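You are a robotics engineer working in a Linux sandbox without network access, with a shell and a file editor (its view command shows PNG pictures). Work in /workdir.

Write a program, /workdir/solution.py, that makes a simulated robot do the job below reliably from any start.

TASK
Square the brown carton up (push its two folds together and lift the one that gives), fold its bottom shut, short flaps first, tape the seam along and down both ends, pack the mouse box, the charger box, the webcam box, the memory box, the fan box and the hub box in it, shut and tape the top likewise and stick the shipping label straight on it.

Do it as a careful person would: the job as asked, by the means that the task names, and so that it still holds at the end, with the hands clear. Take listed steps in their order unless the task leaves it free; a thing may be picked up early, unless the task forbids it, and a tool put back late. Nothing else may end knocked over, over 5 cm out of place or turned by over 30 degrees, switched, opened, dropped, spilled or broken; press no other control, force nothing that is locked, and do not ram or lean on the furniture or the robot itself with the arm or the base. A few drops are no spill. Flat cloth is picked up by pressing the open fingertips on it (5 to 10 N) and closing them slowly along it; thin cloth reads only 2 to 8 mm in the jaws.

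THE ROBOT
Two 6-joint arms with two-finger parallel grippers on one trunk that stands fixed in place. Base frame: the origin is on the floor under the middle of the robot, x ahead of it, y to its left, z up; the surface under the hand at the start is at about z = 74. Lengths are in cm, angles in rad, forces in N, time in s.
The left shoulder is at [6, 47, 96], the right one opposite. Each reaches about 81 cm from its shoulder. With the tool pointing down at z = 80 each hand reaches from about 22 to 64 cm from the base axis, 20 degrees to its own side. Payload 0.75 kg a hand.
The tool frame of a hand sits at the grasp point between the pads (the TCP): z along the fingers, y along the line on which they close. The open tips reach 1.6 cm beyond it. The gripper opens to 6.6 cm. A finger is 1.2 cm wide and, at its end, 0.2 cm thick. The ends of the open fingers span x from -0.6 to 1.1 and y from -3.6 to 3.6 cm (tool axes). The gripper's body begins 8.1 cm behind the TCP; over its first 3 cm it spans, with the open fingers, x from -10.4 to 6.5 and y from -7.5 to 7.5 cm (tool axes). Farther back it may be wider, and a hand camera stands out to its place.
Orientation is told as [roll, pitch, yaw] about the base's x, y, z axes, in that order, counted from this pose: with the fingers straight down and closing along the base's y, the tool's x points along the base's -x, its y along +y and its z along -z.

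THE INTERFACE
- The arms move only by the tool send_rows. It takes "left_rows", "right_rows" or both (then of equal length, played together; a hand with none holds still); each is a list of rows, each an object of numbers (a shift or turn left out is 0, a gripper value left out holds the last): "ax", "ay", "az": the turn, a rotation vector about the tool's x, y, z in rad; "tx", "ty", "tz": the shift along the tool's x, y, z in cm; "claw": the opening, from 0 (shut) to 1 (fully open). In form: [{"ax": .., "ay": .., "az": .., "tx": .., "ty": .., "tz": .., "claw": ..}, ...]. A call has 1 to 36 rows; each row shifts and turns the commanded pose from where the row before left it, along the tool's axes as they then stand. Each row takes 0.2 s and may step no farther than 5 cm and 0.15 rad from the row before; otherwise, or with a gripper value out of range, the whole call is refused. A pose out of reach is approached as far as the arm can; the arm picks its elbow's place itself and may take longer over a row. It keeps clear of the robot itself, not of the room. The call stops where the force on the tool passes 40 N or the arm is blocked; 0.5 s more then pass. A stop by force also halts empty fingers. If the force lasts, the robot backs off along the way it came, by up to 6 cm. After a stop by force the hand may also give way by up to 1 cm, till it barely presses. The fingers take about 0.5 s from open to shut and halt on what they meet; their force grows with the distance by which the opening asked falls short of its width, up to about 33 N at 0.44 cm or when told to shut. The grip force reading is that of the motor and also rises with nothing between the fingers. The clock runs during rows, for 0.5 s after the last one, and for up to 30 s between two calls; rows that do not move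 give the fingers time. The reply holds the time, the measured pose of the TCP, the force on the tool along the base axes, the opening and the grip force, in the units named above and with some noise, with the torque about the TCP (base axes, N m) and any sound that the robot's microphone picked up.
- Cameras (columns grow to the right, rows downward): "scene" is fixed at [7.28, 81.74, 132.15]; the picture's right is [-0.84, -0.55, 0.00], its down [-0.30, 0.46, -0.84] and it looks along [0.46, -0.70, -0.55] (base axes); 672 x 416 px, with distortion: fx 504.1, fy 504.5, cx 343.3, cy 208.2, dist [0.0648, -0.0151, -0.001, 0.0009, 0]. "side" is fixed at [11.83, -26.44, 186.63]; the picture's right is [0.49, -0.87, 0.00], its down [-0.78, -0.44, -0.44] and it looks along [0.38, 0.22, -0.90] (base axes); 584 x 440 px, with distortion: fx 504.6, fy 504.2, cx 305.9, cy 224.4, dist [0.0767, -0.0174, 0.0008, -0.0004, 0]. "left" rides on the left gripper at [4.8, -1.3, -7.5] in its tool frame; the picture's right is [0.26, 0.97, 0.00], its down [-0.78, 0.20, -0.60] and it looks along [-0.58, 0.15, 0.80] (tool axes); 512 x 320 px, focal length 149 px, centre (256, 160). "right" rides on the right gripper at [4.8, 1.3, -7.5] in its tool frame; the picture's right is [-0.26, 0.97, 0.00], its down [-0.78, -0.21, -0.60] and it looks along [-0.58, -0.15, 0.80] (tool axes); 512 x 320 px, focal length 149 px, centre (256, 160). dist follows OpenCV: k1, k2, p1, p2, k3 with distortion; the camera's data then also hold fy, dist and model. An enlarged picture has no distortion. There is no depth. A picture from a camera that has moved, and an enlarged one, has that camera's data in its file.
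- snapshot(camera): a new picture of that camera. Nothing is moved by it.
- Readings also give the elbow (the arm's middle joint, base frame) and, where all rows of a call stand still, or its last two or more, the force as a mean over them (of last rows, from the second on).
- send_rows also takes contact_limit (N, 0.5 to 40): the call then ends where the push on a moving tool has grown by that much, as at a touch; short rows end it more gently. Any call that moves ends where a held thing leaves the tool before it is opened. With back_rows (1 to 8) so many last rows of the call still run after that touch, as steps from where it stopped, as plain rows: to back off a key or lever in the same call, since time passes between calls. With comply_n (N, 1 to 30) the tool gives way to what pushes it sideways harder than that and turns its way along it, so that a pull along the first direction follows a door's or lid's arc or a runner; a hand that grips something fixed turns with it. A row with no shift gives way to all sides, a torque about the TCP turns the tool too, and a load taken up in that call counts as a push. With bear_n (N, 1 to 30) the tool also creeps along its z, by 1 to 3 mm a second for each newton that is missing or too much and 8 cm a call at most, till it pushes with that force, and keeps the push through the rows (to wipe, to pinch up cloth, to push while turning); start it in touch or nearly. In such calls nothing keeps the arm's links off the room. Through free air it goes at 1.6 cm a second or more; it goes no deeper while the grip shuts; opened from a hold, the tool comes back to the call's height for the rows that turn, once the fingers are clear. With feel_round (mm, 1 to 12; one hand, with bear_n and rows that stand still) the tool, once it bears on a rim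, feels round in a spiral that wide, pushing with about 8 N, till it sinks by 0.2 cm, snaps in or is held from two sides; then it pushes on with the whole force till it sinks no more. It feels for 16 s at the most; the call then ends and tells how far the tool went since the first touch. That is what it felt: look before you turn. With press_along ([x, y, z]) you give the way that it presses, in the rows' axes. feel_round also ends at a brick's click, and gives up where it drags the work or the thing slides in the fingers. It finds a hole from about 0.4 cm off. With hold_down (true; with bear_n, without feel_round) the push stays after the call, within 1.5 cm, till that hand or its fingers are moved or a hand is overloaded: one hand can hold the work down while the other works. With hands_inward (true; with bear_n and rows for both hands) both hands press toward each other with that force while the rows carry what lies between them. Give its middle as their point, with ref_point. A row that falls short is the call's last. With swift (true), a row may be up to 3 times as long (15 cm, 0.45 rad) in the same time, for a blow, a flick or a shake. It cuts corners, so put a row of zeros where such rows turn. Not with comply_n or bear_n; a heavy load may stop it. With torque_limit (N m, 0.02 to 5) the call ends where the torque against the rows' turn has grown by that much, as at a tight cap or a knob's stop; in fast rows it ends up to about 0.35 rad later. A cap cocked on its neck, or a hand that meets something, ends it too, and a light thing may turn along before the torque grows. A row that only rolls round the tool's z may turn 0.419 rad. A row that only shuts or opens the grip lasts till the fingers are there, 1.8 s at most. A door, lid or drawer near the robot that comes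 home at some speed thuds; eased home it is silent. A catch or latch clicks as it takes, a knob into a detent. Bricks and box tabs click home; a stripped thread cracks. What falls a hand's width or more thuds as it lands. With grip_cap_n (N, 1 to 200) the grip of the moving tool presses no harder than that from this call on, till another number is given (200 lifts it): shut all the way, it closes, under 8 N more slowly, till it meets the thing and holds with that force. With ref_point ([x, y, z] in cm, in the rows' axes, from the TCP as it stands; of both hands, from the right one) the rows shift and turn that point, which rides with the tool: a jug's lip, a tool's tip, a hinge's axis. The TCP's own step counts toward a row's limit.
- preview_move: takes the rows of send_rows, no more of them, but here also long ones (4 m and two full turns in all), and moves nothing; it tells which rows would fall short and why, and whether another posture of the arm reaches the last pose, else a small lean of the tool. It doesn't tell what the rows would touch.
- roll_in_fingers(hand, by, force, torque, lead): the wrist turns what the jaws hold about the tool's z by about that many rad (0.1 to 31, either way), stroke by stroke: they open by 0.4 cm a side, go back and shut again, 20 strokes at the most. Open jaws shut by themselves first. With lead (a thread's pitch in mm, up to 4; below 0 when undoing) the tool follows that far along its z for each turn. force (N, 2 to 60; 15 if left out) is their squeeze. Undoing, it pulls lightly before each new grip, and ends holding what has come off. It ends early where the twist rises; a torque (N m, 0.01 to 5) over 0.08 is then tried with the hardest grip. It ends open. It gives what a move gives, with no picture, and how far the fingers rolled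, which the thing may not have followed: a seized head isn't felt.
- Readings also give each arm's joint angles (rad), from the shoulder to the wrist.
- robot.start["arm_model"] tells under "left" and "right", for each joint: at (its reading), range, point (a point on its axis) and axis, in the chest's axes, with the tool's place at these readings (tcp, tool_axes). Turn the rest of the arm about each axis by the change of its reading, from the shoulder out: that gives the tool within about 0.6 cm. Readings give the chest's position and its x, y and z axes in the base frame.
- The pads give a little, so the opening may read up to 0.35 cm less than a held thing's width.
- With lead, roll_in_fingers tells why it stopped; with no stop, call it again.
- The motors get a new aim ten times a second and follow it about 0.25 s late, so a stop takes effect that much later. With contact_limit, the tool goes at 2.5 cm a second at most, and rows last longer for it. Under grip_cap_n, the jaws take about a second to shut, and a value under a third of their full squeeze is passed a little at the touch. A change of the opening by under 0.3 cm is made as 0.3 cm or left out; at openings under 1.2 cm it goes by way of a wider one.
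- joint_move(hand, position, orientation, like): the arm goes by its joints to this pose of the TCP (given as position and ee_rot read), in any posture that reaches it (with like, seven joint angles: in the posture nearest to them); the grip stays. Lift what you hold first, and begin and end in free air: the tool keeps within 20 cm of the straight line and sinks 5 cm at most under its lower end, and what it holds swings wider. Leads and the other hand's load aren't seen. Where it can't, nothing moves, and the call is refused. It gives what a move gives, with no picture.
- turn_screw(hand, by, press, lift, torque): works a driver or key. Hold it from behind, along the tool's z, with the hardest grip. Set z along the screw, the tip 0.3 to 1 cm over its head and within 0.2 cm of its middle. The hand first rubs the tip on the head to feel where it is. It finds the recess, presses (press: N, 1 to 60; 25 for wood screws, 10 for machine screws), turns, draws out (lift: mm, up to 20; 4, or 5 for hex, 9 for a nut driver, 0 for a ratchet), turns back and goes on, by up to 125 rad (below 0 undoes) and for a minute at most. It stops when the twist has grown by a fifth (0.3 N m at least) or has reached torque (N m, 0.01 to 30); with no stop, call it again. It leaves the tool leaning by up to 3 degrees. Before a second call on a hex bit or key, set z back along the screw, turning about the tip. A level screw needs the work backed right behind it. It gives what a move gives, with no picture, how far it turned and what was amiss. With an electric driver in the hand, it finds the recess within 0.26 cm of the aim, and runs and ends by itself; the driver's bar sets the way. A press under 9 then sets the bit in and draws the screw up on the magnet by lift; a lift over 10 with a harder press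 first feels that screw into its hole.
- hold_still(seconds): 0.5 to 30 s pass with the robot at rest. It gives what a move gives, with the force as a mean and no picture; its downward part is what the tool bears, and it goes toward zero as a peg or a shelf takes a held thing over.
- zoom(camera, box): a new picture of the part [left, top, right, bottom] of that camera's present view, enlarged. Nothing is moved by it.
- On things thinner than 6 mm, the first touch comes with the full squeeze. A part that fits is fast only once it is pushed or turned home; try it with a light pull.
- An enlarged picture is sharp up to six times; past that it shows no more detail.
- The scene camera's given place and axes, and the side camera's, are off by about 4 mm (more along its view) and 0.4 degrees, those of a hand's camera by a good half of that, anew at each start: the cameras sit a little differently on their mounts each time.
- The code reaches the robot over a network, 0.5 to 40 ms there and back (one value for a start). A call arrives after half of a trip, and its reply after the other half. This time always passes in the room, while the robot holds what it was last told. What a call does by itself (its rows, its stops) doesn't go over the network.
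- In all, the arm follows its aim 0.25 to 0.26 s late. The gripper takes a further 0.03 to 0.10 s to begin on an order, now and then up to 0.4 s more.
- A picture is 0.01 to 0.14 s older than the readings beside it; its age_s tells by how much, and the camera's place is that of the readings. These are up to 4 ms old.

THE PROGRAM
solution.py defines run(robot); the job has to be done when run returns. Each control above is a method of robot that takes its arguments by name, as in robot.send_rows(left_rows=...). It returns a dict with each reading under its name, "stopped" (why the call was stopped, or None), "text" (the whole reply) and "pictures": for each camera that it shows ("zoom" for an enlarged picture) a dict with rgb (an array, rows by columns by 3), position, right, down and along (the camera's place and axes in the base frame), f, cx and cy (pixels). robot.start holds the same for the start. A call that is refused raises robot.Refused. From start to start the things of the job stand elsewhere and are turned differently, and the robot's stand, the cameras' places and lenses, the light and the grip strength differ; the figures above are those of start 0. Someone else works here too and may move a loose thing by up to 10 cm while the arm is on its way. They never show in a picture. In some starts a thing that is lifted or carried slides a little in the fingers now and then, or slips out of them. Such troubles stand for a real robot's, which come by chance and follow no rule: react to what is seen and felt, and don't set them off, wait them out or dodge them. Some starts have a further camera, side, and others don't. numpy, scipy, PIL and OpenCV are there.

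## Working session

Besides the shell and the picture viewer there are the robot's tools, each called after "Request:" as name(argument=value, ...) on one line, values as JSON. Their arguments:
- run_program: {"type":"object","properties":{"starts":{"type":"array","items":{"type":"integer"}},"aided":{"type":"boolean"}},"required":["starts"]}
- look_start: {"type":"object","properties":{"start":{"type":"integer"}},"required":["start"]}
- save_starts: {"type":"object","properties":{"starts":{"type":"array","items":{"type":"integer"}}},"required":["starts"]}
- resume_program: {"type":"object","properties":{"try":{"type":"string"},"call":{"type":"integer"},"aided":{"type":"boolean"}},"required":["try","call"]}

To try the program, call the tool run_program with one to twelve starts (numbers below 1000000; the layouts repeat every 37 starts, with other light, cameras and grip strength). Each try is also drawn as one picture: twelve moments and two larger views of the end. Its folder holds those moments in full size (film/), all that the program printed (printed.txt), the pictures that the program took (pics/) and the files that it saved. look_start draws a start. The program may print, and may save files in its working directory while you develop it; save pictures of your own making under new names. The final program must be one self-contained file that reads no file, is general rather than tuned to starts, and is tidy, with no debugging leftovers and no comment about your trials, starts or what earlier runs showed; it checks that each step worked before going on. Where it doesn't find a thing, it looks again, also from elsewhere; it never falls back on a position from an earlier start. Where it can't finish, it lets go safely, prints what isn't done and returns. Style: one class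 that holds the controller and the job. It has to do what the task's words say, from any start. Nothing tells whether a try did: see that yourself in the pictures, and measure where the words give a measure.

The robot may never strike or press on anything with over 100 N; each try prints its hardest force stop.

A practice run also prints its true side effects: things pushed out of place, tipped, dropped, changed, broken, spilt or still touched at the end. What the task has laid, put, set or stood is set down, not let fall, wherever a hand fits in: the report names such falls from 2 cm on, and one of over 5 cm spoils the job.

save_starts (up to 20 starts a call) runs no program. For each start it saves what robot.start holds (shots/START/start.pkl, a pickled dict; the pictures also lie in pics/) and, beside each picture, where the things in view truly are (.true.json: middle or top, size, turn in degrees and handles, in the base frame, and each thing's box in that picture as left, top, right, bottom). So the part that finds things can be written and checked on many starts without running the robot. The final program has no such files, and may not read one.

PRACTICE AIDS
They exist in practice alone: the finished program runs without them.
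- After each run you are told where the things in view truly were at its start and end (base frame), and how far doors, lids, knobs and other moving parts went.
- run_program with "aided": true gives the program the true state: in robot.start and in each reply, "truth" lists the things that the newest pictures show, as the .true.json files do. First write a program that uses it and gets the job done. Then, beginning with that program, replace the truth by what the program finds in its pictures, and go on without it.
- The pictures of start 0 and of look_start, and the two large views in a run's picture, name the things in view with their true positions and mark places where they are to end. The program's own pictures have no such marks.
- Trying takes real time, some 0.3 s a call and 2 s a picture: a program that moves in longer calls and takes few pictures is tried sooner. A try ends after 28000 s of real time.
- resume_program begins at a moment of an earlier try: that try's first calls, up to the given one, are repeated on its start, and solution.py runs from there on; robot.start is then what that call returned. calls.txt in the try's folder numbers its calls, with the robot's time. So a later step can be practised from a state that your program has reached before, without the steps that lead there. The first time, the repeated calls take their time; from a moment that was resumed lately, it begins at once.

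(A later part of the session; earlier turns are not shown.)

Request:
resume_program(try="118_start326", call=60, aided=true)

```text
start 326: the program ran to its end; ended at 1182 s after 797 calls; force stops 0; side effects: none; picture: runs/119_start326/film.png
truly, at the start (base frame, cm): brown carton middle [45.2, 17.3, 74.2], turned -92.0 degrees; mouse box middle [32.7, 36.4, 75.9], turned 46.0 degrees; brown carton inside top [40.7, 17.5, 82.3], turned -92.0 degrees; charger box middle [32.3, 59.6, 75.7], turned -149.0 degrees; webcam box middle [46.5, 38.4, 76.3], turned -137.0 degrees; memory box middle [54.6, 61.0, 75.0], turned 110.0 degrees; fan box middle [56.0, 36.6, 75.2], turned 7.0 degrees; hub box middle [49.0, 51.2, 75.2], turned -24.0 degrees; shipping label middle [43.2, -32.7, 81.5], turned -106.0 degrees; brown carton back bottom flap middle [35.4, 1.7, 75.1], turned to 0.0 degrees (shut 90.0, open 0.0); brown carton right bottom flap middle [35.7, -1.3, 74.5], turned to -0.0 degrees (shut 90.0, open 0.0); brown carton back wall middle [44.5, 1.4, 75.1], turned to 178.0 degrees (shut 90.0, open 0.0); brown carton front bottom flap middle [36.1, 17.7, 74.2], turned to 0.0 degrees (shut 90.0, open 0.0); brown carton left bottom flap middle [36.6, 20.7, 74.8], turned to 0.0 degrees (shut 90.0, open 0.0); red tape gun middle [43.1, -16.9, 76.9], turned -2.0 degrees; brown carton left wall middle [45.3, 20.3, 74.8], turned to 2.0 degrees (shut 90.0, open 0.0)
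truly, at the end (base frame, cm): brown carton middle [37.4, -11.6, 79.2], turned 179.0 degrees; mouse box middle [37.6, -6.5, 76.2], turned -2.0 degrees; brown carton inside top [37.6, -3.4, 74.8], turned 179.0 degrees; charger box middle [37.7, -6.2, 79.8], turned -1.0 degrees; webcam box middle [38.3, 1.9, 76.8], turned 87.0 degrees; memory box middle [31.5, -4.8, 75.7], turned -1.0 degrees; fan box middle [44.2, -7.7, 75.9], turned 179.0 degrees; hub box middle [43.8, -0.1, 75.9], turned -4.0 degrees; shipping label middle [38.1, -7.4, 84.5], turned -92.0 degrees; label feeder middle [45.7, -33.4, 77.7], turned -106.0 degrees
truly, parts that move: brown carton back bottom flap turns from 90 (shut) to 0 (open) degrees: 0 at the start, -2.6 to 90.3 on the way, 90 at the end; brown carton right bottom flap turns from 90 (shut) to 0 (open) degrees: -0 at the start, -0 to 142.1 on the way, 89.7 at the end; brown carton back wall turns from 90 (shut) to 0 (open) degrees: 178 at the start, 45 to 178 on the way, 88.5 at the end; brown carton front bottom flap turns from 90 (shut) to 0 (open) degrees: 0 at the start, -0.4 to 90.3 on the way, 90 at the end; brown carton left bottom flap turns from 90 (shut) to 0 (open) degrees: 0 at the start, 0 to 142.8 on the way, 89.7 at the end; brown carton left wall turns from 90 (shut) to 0 (open) degrees: 2 at the start, 2 to 98.3 on the way, 91.5 at the end; brown carton back top flap turns from 90 (shut) to 0 (open) degrees: 0 at the start, -153 to 90 on the way, 89.9 at the end; brown carton left top flap turns from 90 (shut) to 0 (open) degrees: 0 at the start, 0 to 146 on the way, 89.7 at the end
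```

View /workdir/v/ver.png

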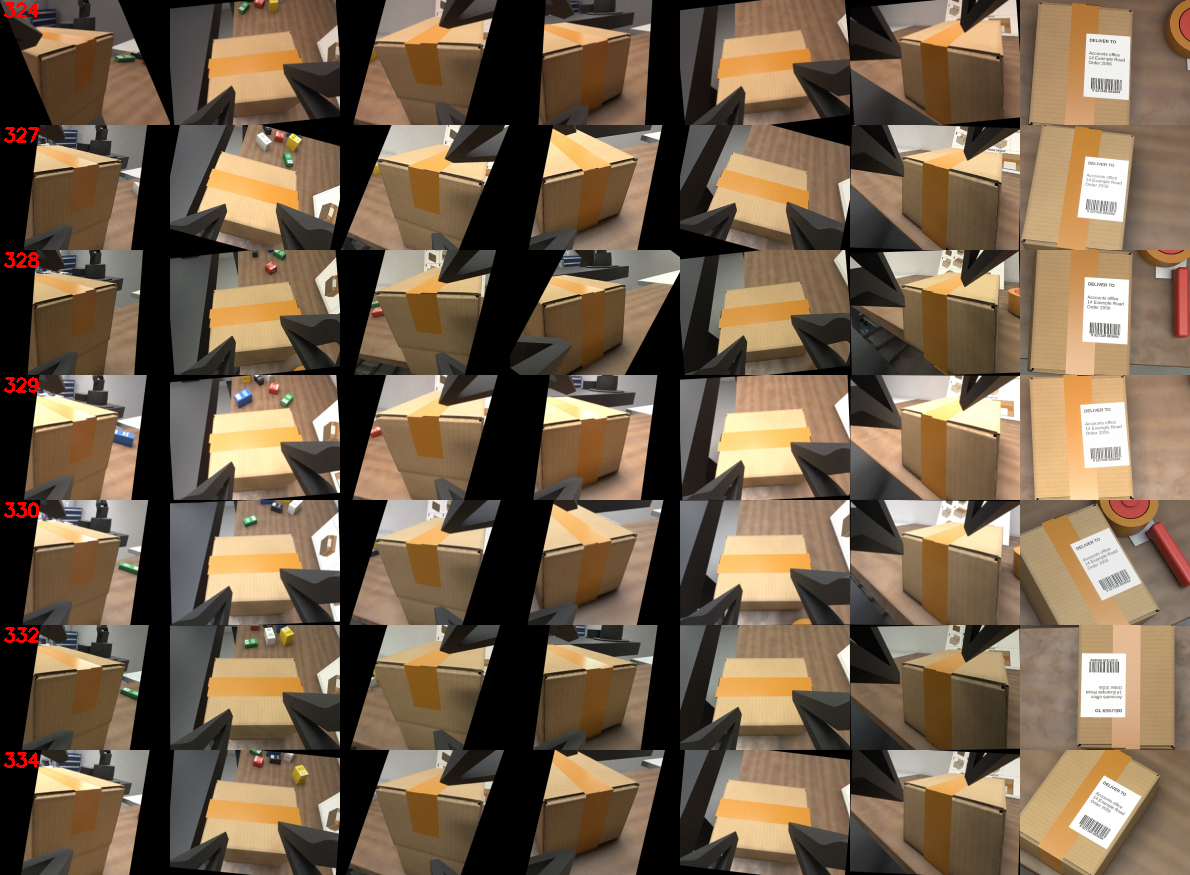

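```bash
cd /workdir && (./dryall > /tmp/dry.txt 2>&1 &) ; grep -n "def " p/g_job.py; grep -n "def close_long_flaps" -A48 p/g_job.py
```

```text
3:    def lay_out_work(self):
23:    def work_room(self):
29:    def room_for(self, hand, pose, opening, others, spare=.8):
38:    def best_grasp(self, hand, name):
52:    def packing_grasp(self, name, things):
63:    def in_the_way(self, name, things):
67:    def free_places(self, name):
85:    def handover_places(self, name):
93:    def take_box(self, hand, name, grasp, opening):
113:    def set_box_down(self, hand):
128:    def lower_box(self, hand, pose):
138:    def lay_flat(self, name):
157:    def move_box(self, names):
171:    def make_room(self):
179:    def in_carton(self, name):
183:    def pack(self, name):
225:    def lower_into_carton(self, pose):
229:    def nudge_to_wall(self, let_go, carton):
242:    def check_packed(self, name):
250:    def touch(self, hand, frames):
261:    def drag_carton(self):
278:            def at(rise, *frames):
291:    def break_open(self):
316:    def bend_past_square(self, push):
332:    def square_up(self):
348:    def pinch(self, hand):
357:    def grip_flap(self, hand):
363:    def let_go_of_flap(self, hand):
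367:    def carry_tube(self, hand, poses):
371:    def stand_up(self):
382:    def fold_short_flap(self, hand):
402:    def fold_bottom_short_flaps(self):
418:    def close_long_flaps(self):
441:    def check_seam(self):
452:    def clamp_and_turn(self, start, end, height):
454:        def both(*steps):
464:    def turn_over(self):
481:    def bend_flaps(self, pose_at, angles, seconds, leave):
493:    def spread_long_flaps(self):
499:    def fold_top_short_flaps(self):
507:    def shove_to_tape_place(self):
520:    def hanging_place(self):
523:    def rearing_way(self, homes, order):
531:        def way_along(home, swing, length, angle):
542:        def merit(way):
558:    def grip_gun(self, load):
571:    def let_go_of_gun(self, pose):
577:    def slide_gun_home(self):
587:    def take_gun(self):
592:    def move_gun(self, poses, speed, frame=(np.zeros(3), np.eye(3))):
595:    def gauge_gun(self, side=-1):
607:    def put_gun_back(self):
615:    def roll(self, speed, *steps):
625:    def roller_height(self):
628:    def feel_roller(self):
633:    def tape_end(self, side, tilt, torque):
662:    def check_tape(self):
690:    def tape_seam(self):
718:    def peel_label(self):
723:        def way(swing):
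727:        def merit(swing):
747:    def lay_label(self):
765:    def press_label(self):
780:    def steps(self):
798:    def back_off(self, hand):
809:    def free_hand(self, hand):
827:    def fetch_carton(self):
846:    def recover(self):
863:    def attempt(self, *actions):
873:    def work(self):
881:def run(robot):
418:    def close_long_flaps(self):
419-        """Folds the long flaps down from both sides; the left hand stays across the seam."""
420-        runs = {}
421-        for hand, side in SIDE.items():
422-            if self.things['carton'].angles[3:].max() < -.5:
423-                runs[hand] = [shifted(at_long_edge(side, -90), 3 * side * ACROSS + rise * UP) for rise in (9, 0)]
424-                runs[hand] += [at_long_edge(side, angle) for angle in range(-90, 1, 15)]
425-            else:
426-                runs[hand] = [shifted(folding_long_flap(side, 0), vec(0, out * side, rise))
427-                              for out, rise in ((4, 8), (1.5, .5))]
428-            runs[hand] += [folding_long_flap(side, angle) for angle in (5, 15, 30, 45, 60, 75, 90)]
429-        frame = self.hover('carton', runs, 0)
430-        self.move({hand: run[1:2] for hand, run in runs.items()}, 10, frame)
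431-        self.settle(*HANDS)
432-        self.move({hand: run[2:] for hand, run in runs.items()}, 4.5, frame)
433-        self.move({LEFT: [behind_long_flap(1, 90, radius, -.3) for radius in (7.2, 9.2)]}, 3, frame)
434-        self.move({LEFT: [behind_long_flap(1, 90, 9.2, down) for down in (.3, 2.3)],
435-                   RIGHT: [behind_long_flap(-1, 90, radius, down) for radius, down in ((4.3, -.6), (3, -2))]}, 3, frame)
436-        self.move({RIGHT: [behind_long_flap(-1, 90, -7.5, -8)]}, 15, frame)
437-        self.things['carton'].angles[1:] = SQUARE
438-        if not self.tape_on_seam:
439-            self.check_seam()
440-
441-    def check_seam(self):
442-        """Makes sure that the right hand sees the dark line where the long flaps meet."""
443-        place, axes = self.find('carton', [RIGHT], [0]).pose
444-        points = place + grid(LID * UP, 9.5, 4, .1)[:, ::10] @ axes.T
445-        for view in self.look(place + LID * UP, 16, [RIGHT], fixed=False):
446-            seen = in_sight(view, points.reshape(-1, 3)).reshape(points.shape[:2]).all(0)
447-            shades = sample(view.shades.mean(2), project(view, points))
448-            darkness = cv2.morphologyEx(shades, cv2.MORPH_BLACKHAT, np.ones((15, 1), 'u1')).max(0)
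449-            if seen.any() and np.median(darkness[seen]) < .1:
450-                raise RuntimeError('the long flaps do not shut')
451-
452-    def clamp_and_turn(self, start, end, height):
453-        """Takes the carton between the fingertips of both hands and tips it a quarter turn toward the robot."""
454-        def both(*steps):
455-            return {hand: [clamping(side, *step) for step in steps] for hand, side in SIDE.items()}
456-
457-        self.move(both((start, SQUARE, 2.5), (start, SQUARE, 1)))
458-        self.settle(*HANDS)
459-        self.move(both((start, SQUARE, -.6)), 3)
460-        self.move(both((at_height(start, height), SQUARE, -.6), (at_height(end, height), 0, -.6)), 8)
461-        self.move(both((end, 0, -.6)), 5)
462-        self.move(both((end, 0, 2)), 4)
463-
464-    def turn_over(self):
465-        grip, crate = vec(2, 0, .7), at_height(self.packing_place, TABLE + REST_HEIGHT['crate'])
466-        steps = (grip + 10 * UP, SQUARE, 5), (grip, SQUARE, 0), (grip, 0, 0)
```

```bash
cd /workdir && for d in runs/116_start3* runs/118_start3*; do echo -n "$d: "; grep -h "check_seam" $d/log.txt | grep -o "bat=[^ ]* \|frt=[^ ]* \|bab=[^ ]* \|frb=[^ ]* " | tail -4 | tr -d '\n'; echo; done; grep -h -B12 -A3 "check_seam" runs/118_start331/log.txt | tail -22 | cut -c1-330
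```

```text
runs/116_start312: frb=90 bat=88 frb=90 frt=90 
runs/116_start313: bab=90 bat=88 frb=90 frt=90 
runs/116_start314: frt=3 bat=88 frb=90 frt=90 
runs/116_start315: bab=90 bat=88 frb=90 frt=90 
runs/116_start316: frb=90 bat=88 frb=90 frt=90 
runs/116_start317: frt=4 bat=88 frb=90 frt=90 
runs/116_start318: frb=90 bat=88 frb=90 frt=90 
runs/116_start319: frb=90 bat=88 frb=90 frt=90 
runs/116_start320: frt=5 bat=87 frb=90 frt=89 
runs/116_start321: frb=90 bat=88 frb=90 frt=90 
runs/116_start322: frb=90 bat=88 frb=90 frt=90 
runs/116_start323: frb=90 bat=88 frb=90 frt=90 
runs/118_start324: bab=90 bat=88 frb=90 frt=90 
runs/118_start325: bab=90 bat=77 frb=90 frt=77 
runs/118_start326: 
runs/118_start327: frb=90 bat=88 frb=90 frt=90 
runs/118_start328: frt=4 bat=88 frb=90 frt=90 
runs/118_start329: frt=5 bat=88 frb=90 frt=90 
runs/118_start330: frb=90 bat=88 frb=90 frt=90 
runs/118_start331: bab=90 bat=83 frb=90 frt=83 
runs/118_start332: frb=90 bat=88 frb=90 frt=90 
runs/118_start333: bab=90 bat=78 frb=90 frt=78 
runs/118_start334: frb=90 bat=88 frb=90 frt=90 
runs/118_start335: frt=4 bat=88 frb=90 frt=90 
   280 spot carton tube [37.02 -5.92 87.1 ] yaw -0.3 [ 2. 86. 95.  0.  0.] q0.92 c0.65 moved 0.0 | err [0.05 0.14 0.  ] -0.3 bab=-0 baw=92 frb=-0 frt=1 leb=86 lew=88 rib=85 riw=88 | hover:1271 close_long_flaps:1784 tape_seam:2047
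   289 spot carton tube [37.02 -6.64 87.1 ] yaw -0.9 [-0. 90. 90. 90. 90.] q0.90 c0.55 moved 0.7 | err [0.04 0.11 0.  ] 0.1 bab=89 bat=-3 baw=90 frb=90 frt=5 leb=90 lew=90 rib=90 riw=90 | check_seam:1798 close_long_flaps:1794 tape_seam:2047
   294 spot gun gun [ 44.81 -24.32  76.9 ] yaw 1.8 q0.95 c0.38 moved 0.0 | err [0.01 0.18 0.  ] -0.2 tilt 0 | hover:1271 close_in:1279 grip_gun:1915
   298 spot gun gun [ 44.78 -24.28  76.9 ] yaw 1.6 q0.97 c0.38 moved 0.1 | err [-0.02  0.22  0.  ] -0.4 tilt 0 | close_in:1282 grip_gun:1915 take_gun:1944
   305 gauge gun slid [ 0.23  0.01 -0.13] [-0.6  1.   0.1] w 2.16 | err [ 0.09 -0.04 -0.05] 0.8 tilt 91 | gauge_gun:1960 tape_seam:2050
--
   653 spot charger charger [34.62 50.54 75.7 ] yaw -13.0 q1.00 c0.69 moved 0.0 | err [-0.08  0.24  0.  ] -0.0 tilt 0 | hover:1271 close_in:1279 take_box:1447
   658 spot charger charger [34.63 50.53 75.7 ] yaw -13.2 q1.00 c0.66 moved 0.0 | err [-0.07  0.23  0.  ] -0.2 tilt 0 | close_in:1282 take_box:1447 pack:1552
   666 spot carton crate [37.46  6.97 79.2 ] yaw -1.1 [  0.   0.   0. -89. -90.] q0.93 c0.62 moved 0.0 | err [-0.    0.22  0.  ] -0.1 bab=90 bat=-88 baw=90 frb=90 leb=90 let=1 lew=90 rit=0 riw=90 | pack:1558
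   670 gauge charger slid [-0.05 -0.02 -0.03] [0.2 0.6 0.2] w 4.76 | err [-0.05  0.22 -0.05] -0.4 tilt 0 | pack:1560
STEP 14 fold the short top flaps  call 690 t 944 real 844
   696 spot carton crate [37.47  6.92 79.2 ] yaw -1.1 [  0.   0.   0. -89. -90.] q0.89 c0.59 moved 0.1 | err [0.01 0.17 0.  ] -0.1 bab=90 bat=-88 baw=90 frt=-90 leb=90 let=1 lew=90 rib=90 rit=0 riw=90 | hover:1271 bend_flaps:1840 fold_top_short_flaps:1856
   707 spot carton crate [37.4   7.06 79.2 ] yaw -0.6 [  0.  88.  89. -89. -90.] q0.87 c0.68 moved 0.2 | err [0.02 0.11 0.  ] -0.6 bat=-88 baw=90 frb=90 frt=-90 leb=90 let=88 lew=90 rib=90 rit=89 riw=90 | fold_top_short_flaps:1858
STEP 15 push the carton to the tape gun  call 707 t 986 real 874
   713 spot carton crate [37.43  7.1  79.2 ] yaw -0.6 [  0.  88.  89. -89. -90.] q0.92 c0.56 moved 0.1 | err [0.04 0.15 0.  ] -0.6 bab=90 bat=-88 baw=90 frt=-90 leb=90 let=88 lew=90 rit=89 riw=90 | hover:1271 shove_to_tape_place:1864
   721 spot carton crate [37.3  -5.69 79.2 ] yaw -0.2 [  0.  88.  89. -89. -90.] q0.94 c0.65 moved 0.3 | err [-0.03  0.16  0.  ] -0.2 bab=90 bat=-88 baw=90 leb=90 let=88 lew=90 rib=90 rit=89 riw=90 | shove_to_tape_place:1871
STEP 16 shut and tape the top  call 721 t 1016 real 889
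   727 spot carton crate [37.3 -5.7 79.2] yaw -0.2 [  0.  88.  89. -89. -90.] q0.92 c0.65 moved 0.0 | err [-0.03  0.15  0.  ] -0.2 bab=90 bat=-88 baw=90 frb=90 frt=-90 let=88 rib=90 rit=89 riw=90 | hover:1271 close_long_flaps:1784 tape_seam:2047
   738 spot carton crate [37.77 -5.42 79.2 ] yaw 0.1 [ 1. 90. 90. 90. 90.] q0.90 c0.53 moved 0.5 | err [0.02 0.03 0.  ] 0.1 bab=90 bat=83 baw=90 frb=90 frt=83 let=89 rit=89 riw=90 | check_seam:1798 close_long_flaps:1794 tape_seam:2047
   743 spot gun gun [ 44.98 -24.11  76.9 ] yaw 2.3 q0.95 c0.60 moved 0.0 | err [0.08 0.19 0.  ] 0.3 tilt 0 | hover:1271 close_in:1279 grip_gun:1915
   750 spot gun gun [ 45.   -24.12  76.9 ] yaw 2.5 q0.97 c0.64 moved 0.0 | err [0.1  0.18 0.  ] 0.5 tilt 0 | close_in:1282 grip_gun:1915 take_gun:1944
   757 gauge gun slid [ 0.23 -0.03 -0.08] [-0.4  0.8  0.1] w 2.16 | err [ 0.05 -0.04 -0.04] 0.6 tilt 91 | gauge_gun:1960 tape_seam:2050
```

```bash
cd /workdir && grep -n "def behind_long_flap" -B2 -A24 p/d_poses.py; grep -n "def fingertips" -A10 p/d_poses.py;  sed -n 499,519p p/g_job.py; sed -n 615,717p p/g_job.py
```

```text
58-
59-
60:def behind_long_flap(side, angle, radius, down=0.):
61-    """Shut fingers behind a long flap; toward the seam the right ones move on, so that they pass the left ones."""
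62-    hinge = vec(-2 if side > 0 else np.interp(angle, (55, 90), (-2, 1)), 7.85 * side, LONG_HINGE - down)
63-    return leaning(side, beside_flap(hinge, side * ACROSS, angle, radius, .33))
64-
65-
66-def folding_long_flap(side, angle):
67-    """Both hands need the same long lever, or the carton slides off; at the end the right one makes way."""
68-    radii, downs = ((6.4, 6), (0, .75)) if side > 0 else ((6.7, 4.55), (0, 1.8))
69-    radius, down = np.interp(angle, (45, 90), radii), np.interp(angle, (45, 90), downs)
70-    return behind_long_flap(side, angle, radius, down)
71-
72-
73-def inside_long_flap(side, angle):
74-    point = beside_flap(vec(0, 7.85 * side, LONG_HINGE), side * ACROSS, angle, 6, -.35)
75-    return leaning(side, point, .3 - .12 * np.radians(angle))
76-
77-
78-def at_long_edge(side, angle):
79-    """A finger's face against the free edge of a long flap that is spread outward."""
80-    lean = np.interp(angle, (-90, -60, -30), (.8, .58, .4))
81-    edge = beside_flap(vec(-2, 8.15 * side, LONG_HINGE), side * ACROSS, angle, FLAP, 0)
82-    return leaning(side, edge + 3 * mix(-UP, -side * ACROSS, lean - .26), lean)
83-
84-
    def fold_top_short_flaps(self):
        for push in 150, 154:
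            self.bend_flaps(at_short_middle, np.linspace(-15, push, 9), 18, (85, 60))
            self.things['carton'].angles[1:3] = np.radians(87)
            if self.find('carton', HANDS, [1, 2]).angles[1:3].min() > np.radians(82):
                return
        raise RuntimeError('a short flap does not stay down')

    def shove_to_tape_place(self):
        self.park(RIGHT)
        frame = self.hover('carton', {LEFT: [shifted(shoving(12), 12 * UP), shoving(12), shoving(-10)]}, FULL_OPENING)
        end = vec(frame[0][0], self.tape_place[1], frame[0][2]), np.eye(3)
        self.move({LEFT: [shoving(12), shoving(1)]}, 10, frame)
        self.settle(LEFT)
        self.move({LEFT: [compose(frame, shoving(0)), compose(end, shoving(0))]}, 4)
        self.move({LEFT: [shoving(12), shifted(shoving(12), 12 * UP)]}, 10, end)
        self.things['carton'].pose, self.carton_home = end, (at_height(self.tape_place, end[0][2]), end[1])
        self.find('carton', [LEFT])

    # ------------------------------------------------------------ tape and label

    def roll(self, speed, *steps):
        """Moves the hanging gun along the seam, as little askew as the wrist allows."""
        frame = self.things['carton'].pose
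        for skew in np.arange(.05, .5, .02):
            tools = [self.holding(RIGHT, compose(frame, rolling(*step, skew))) for step in steps]
            to_spare = skew > .18 or backward(RIGHT, tools[-1], self.error[RIGHT], margin=.13) is not None
            if to_spare and self.track(RIGHT, filled([self.aim(RIGHT)] + tools)[1:], self.arm[RIGHT].wish):
                break
        self.move({RIGHT: tools}, speed)

    def roller_height(self):
        return compose(self.things['gun'].pose, (ROLLER, np.eye(3)))[0][2] - self.things['carton'].pose[0][2] - LID

    def feel_roller(self):
        """While the roller bears on the lid, learns how far the gun has slid through the fingers."""
        arm = self.arm[RIGHT]
        arm.grasp = compose(arm.grasp, ((self.roller_height() - 1.2) * AHEAD, np.eye(3)))

    def tape_end(self, side, tilt, torque):
        """Rolls the tape up the far end (side 1) or down the near one.

        A straight grip gives way before the roller presses enough, so the hand turns on till the handle jams in it.
        """
        heights = [-4.6, -1.25] if side > 0 else [-1.25, -4.85]
        self.roll(6, (13.3 * side, -3.3 - .8 * side, tilt))
        self.settle(RIGHT, within=.35)
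        free, inward = self.aim(RIGHT), -side * self.things['carton'].pose[1][:, 0]
        rest, twist = self.reading['right_torque'][1], 0
        self.move({RIGHT: [shifted(free, 1.4 * inward)]}, 5)
        for _ in range(3):
            rise = (self.aim(RIGHT)[0] - free[0]) * UP
            while (lacking := torque - side * (rest - self.reading['right_torque'][1])) > .06:
                twist += np.clip(.2 * lacking, .035, .15)
                if twist > .65:
                    raise RuntimeError('the roller finds no hold on the end of the carton')
                pressed = shifted(free, rise + (1.4 + twist) * inward)
                self.move({RIGHT: [compose(pressed, (0 * UP, turn(UP * side * twist)))]}, 5)
            self.gauge_gun(side)
            for height in heights:
                way = height - self.roller_height()
                self.move({RIGHT: [shifted(self.aim(RIGHT), (way + np.clip(way, -.2, .2)) * UP)]}, 1.2)
            if len(re.findall(r'\brip\b', self.reading['text'])) >= 2:
                break
            heights, torque = [height + .2 * np.sign(height + 2.5) for height in heights], torque + .1
        self.move({RIGHT: [lifted(free, self.aim(RIGHT)[0][2] + 2.5 - side)]}, 6)
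        self.gauge_gun(side)

    def check_tape(self):
        """Makes sure that the seam and both ends are more orange than the card beside them.

        The tape glares in some views, so the best view of each place counts.
        """
        frame, solids = self.things['carton'].pose, self.solids()
        path = [((side * 11.4, 0, LID - down), side * AHEAD) for side in (1, -1) for down in (1.2, 2.7, 4.3)]
        path += [((along, 0, LID + .1), UP) for along in np.linspace(-9, 9, 11)]
        middles, normals = np.transpose(path, (1, 0, 2)) @ frame[1].T
        points = frame[0] + middles[:, None] + np.outer((-1.2, 1.2, -5, 5), frame[1][:, 1])
        self.park(LEFT)
        far, near = ([(side * out, across, LID + rise) for out in (23, 19) for across in (-8, -12, -16)
                      for rise in (4, 8, 12, 16)]
                     for side in (1, -1))
        above = [(along, across, LID + rise) for rise in (16, 20) for across in (-13, -9) for along in (0, -5)]
        views = [view for eyes, point, radius in ((far, points[1], 8), (above, points[11], 13), (near, points[4], 8))
                 for view in self.peer(RIGHT, frame[0] + np.dot(eyes, frame[1].T), point.mean(0), radius)]
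        self.park(RIGHT)
        excess = np.full(len(path), -9.)
        for view in views + self.look(frame[0] + LID * UP, 14):
            seen = in_sight(view, (points + .3 * normals[:, None]).reshape(-1, 3), solids).reshape(-1, 4)
            seen &= (unit(view.pose[0] - points) * normals[:, None]).sum(2) > .2
            saturation = np.ma.array(sample(balanced(view)[1], project(view, points)), mask=~seen)
            excess = np.maximum(excess, (saturation[:, :2].mean(1) - saturation[:, 2:].mean(1)).filled(-9))
        far_end, near_end, seam = excess[1:3].max(), excess[4:6].max(), np.median(excess[6:])
        if min(excess[excess > -9].min(initial=1), far_end, near_end, seam) < .05:
            raise RuntimeError('the tape does not run all along the seam and down both ends')

    def tape_seam(self):
        """Runs the tape up the far end, along the seam and down the near end."""
        self.close_long_flaps()
        self.take_gun()
        self.roll(10, (13.3, 3, 10))
        self.gauge_gun()
        frame = self.find('carton').pose
        self.tape_end(1, 8, 1.1)
        self.roll(5, (13, 3, 10), (10, 3, 10))
        self.roll(2.5, (10, -.3, 10))
        self.feel_roller()
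        self.roll(3, (10, -.6, 10), (5, -.6, 10))
        self.tape_on_seam = True
        self.move({LEFT: [leaning(1, vec(-2, across, LID + rise))
                          for across, rise in ((-1.3, 1.5), (5.5, 1.5), (5.5, -2))]}, 7, frame)
        self.roll(4, (-10.7, -.6, 10))
        self.feel_roller()
        self.roll(3, (-11, 1.5, 10), (-14, 1.5, 15))
        self.roll(8, (-14, .5, 35))
        self.tape_end(-1, 60, .87)
        self.roll(6, (-16, -2, 40), (-17, 9, 20))
        self.move({LEFT: [leaning(1, vec(-2, 16, LID + 8))]}, 15, frame)
        self.move_gun([shifted(rolling(-8, 12, -40), -16 * ACROSS)], 15, frame)
        self.put_gun_back()
        self.slide_gun_home()
        self.find('carton')
        self.check_tape()
```

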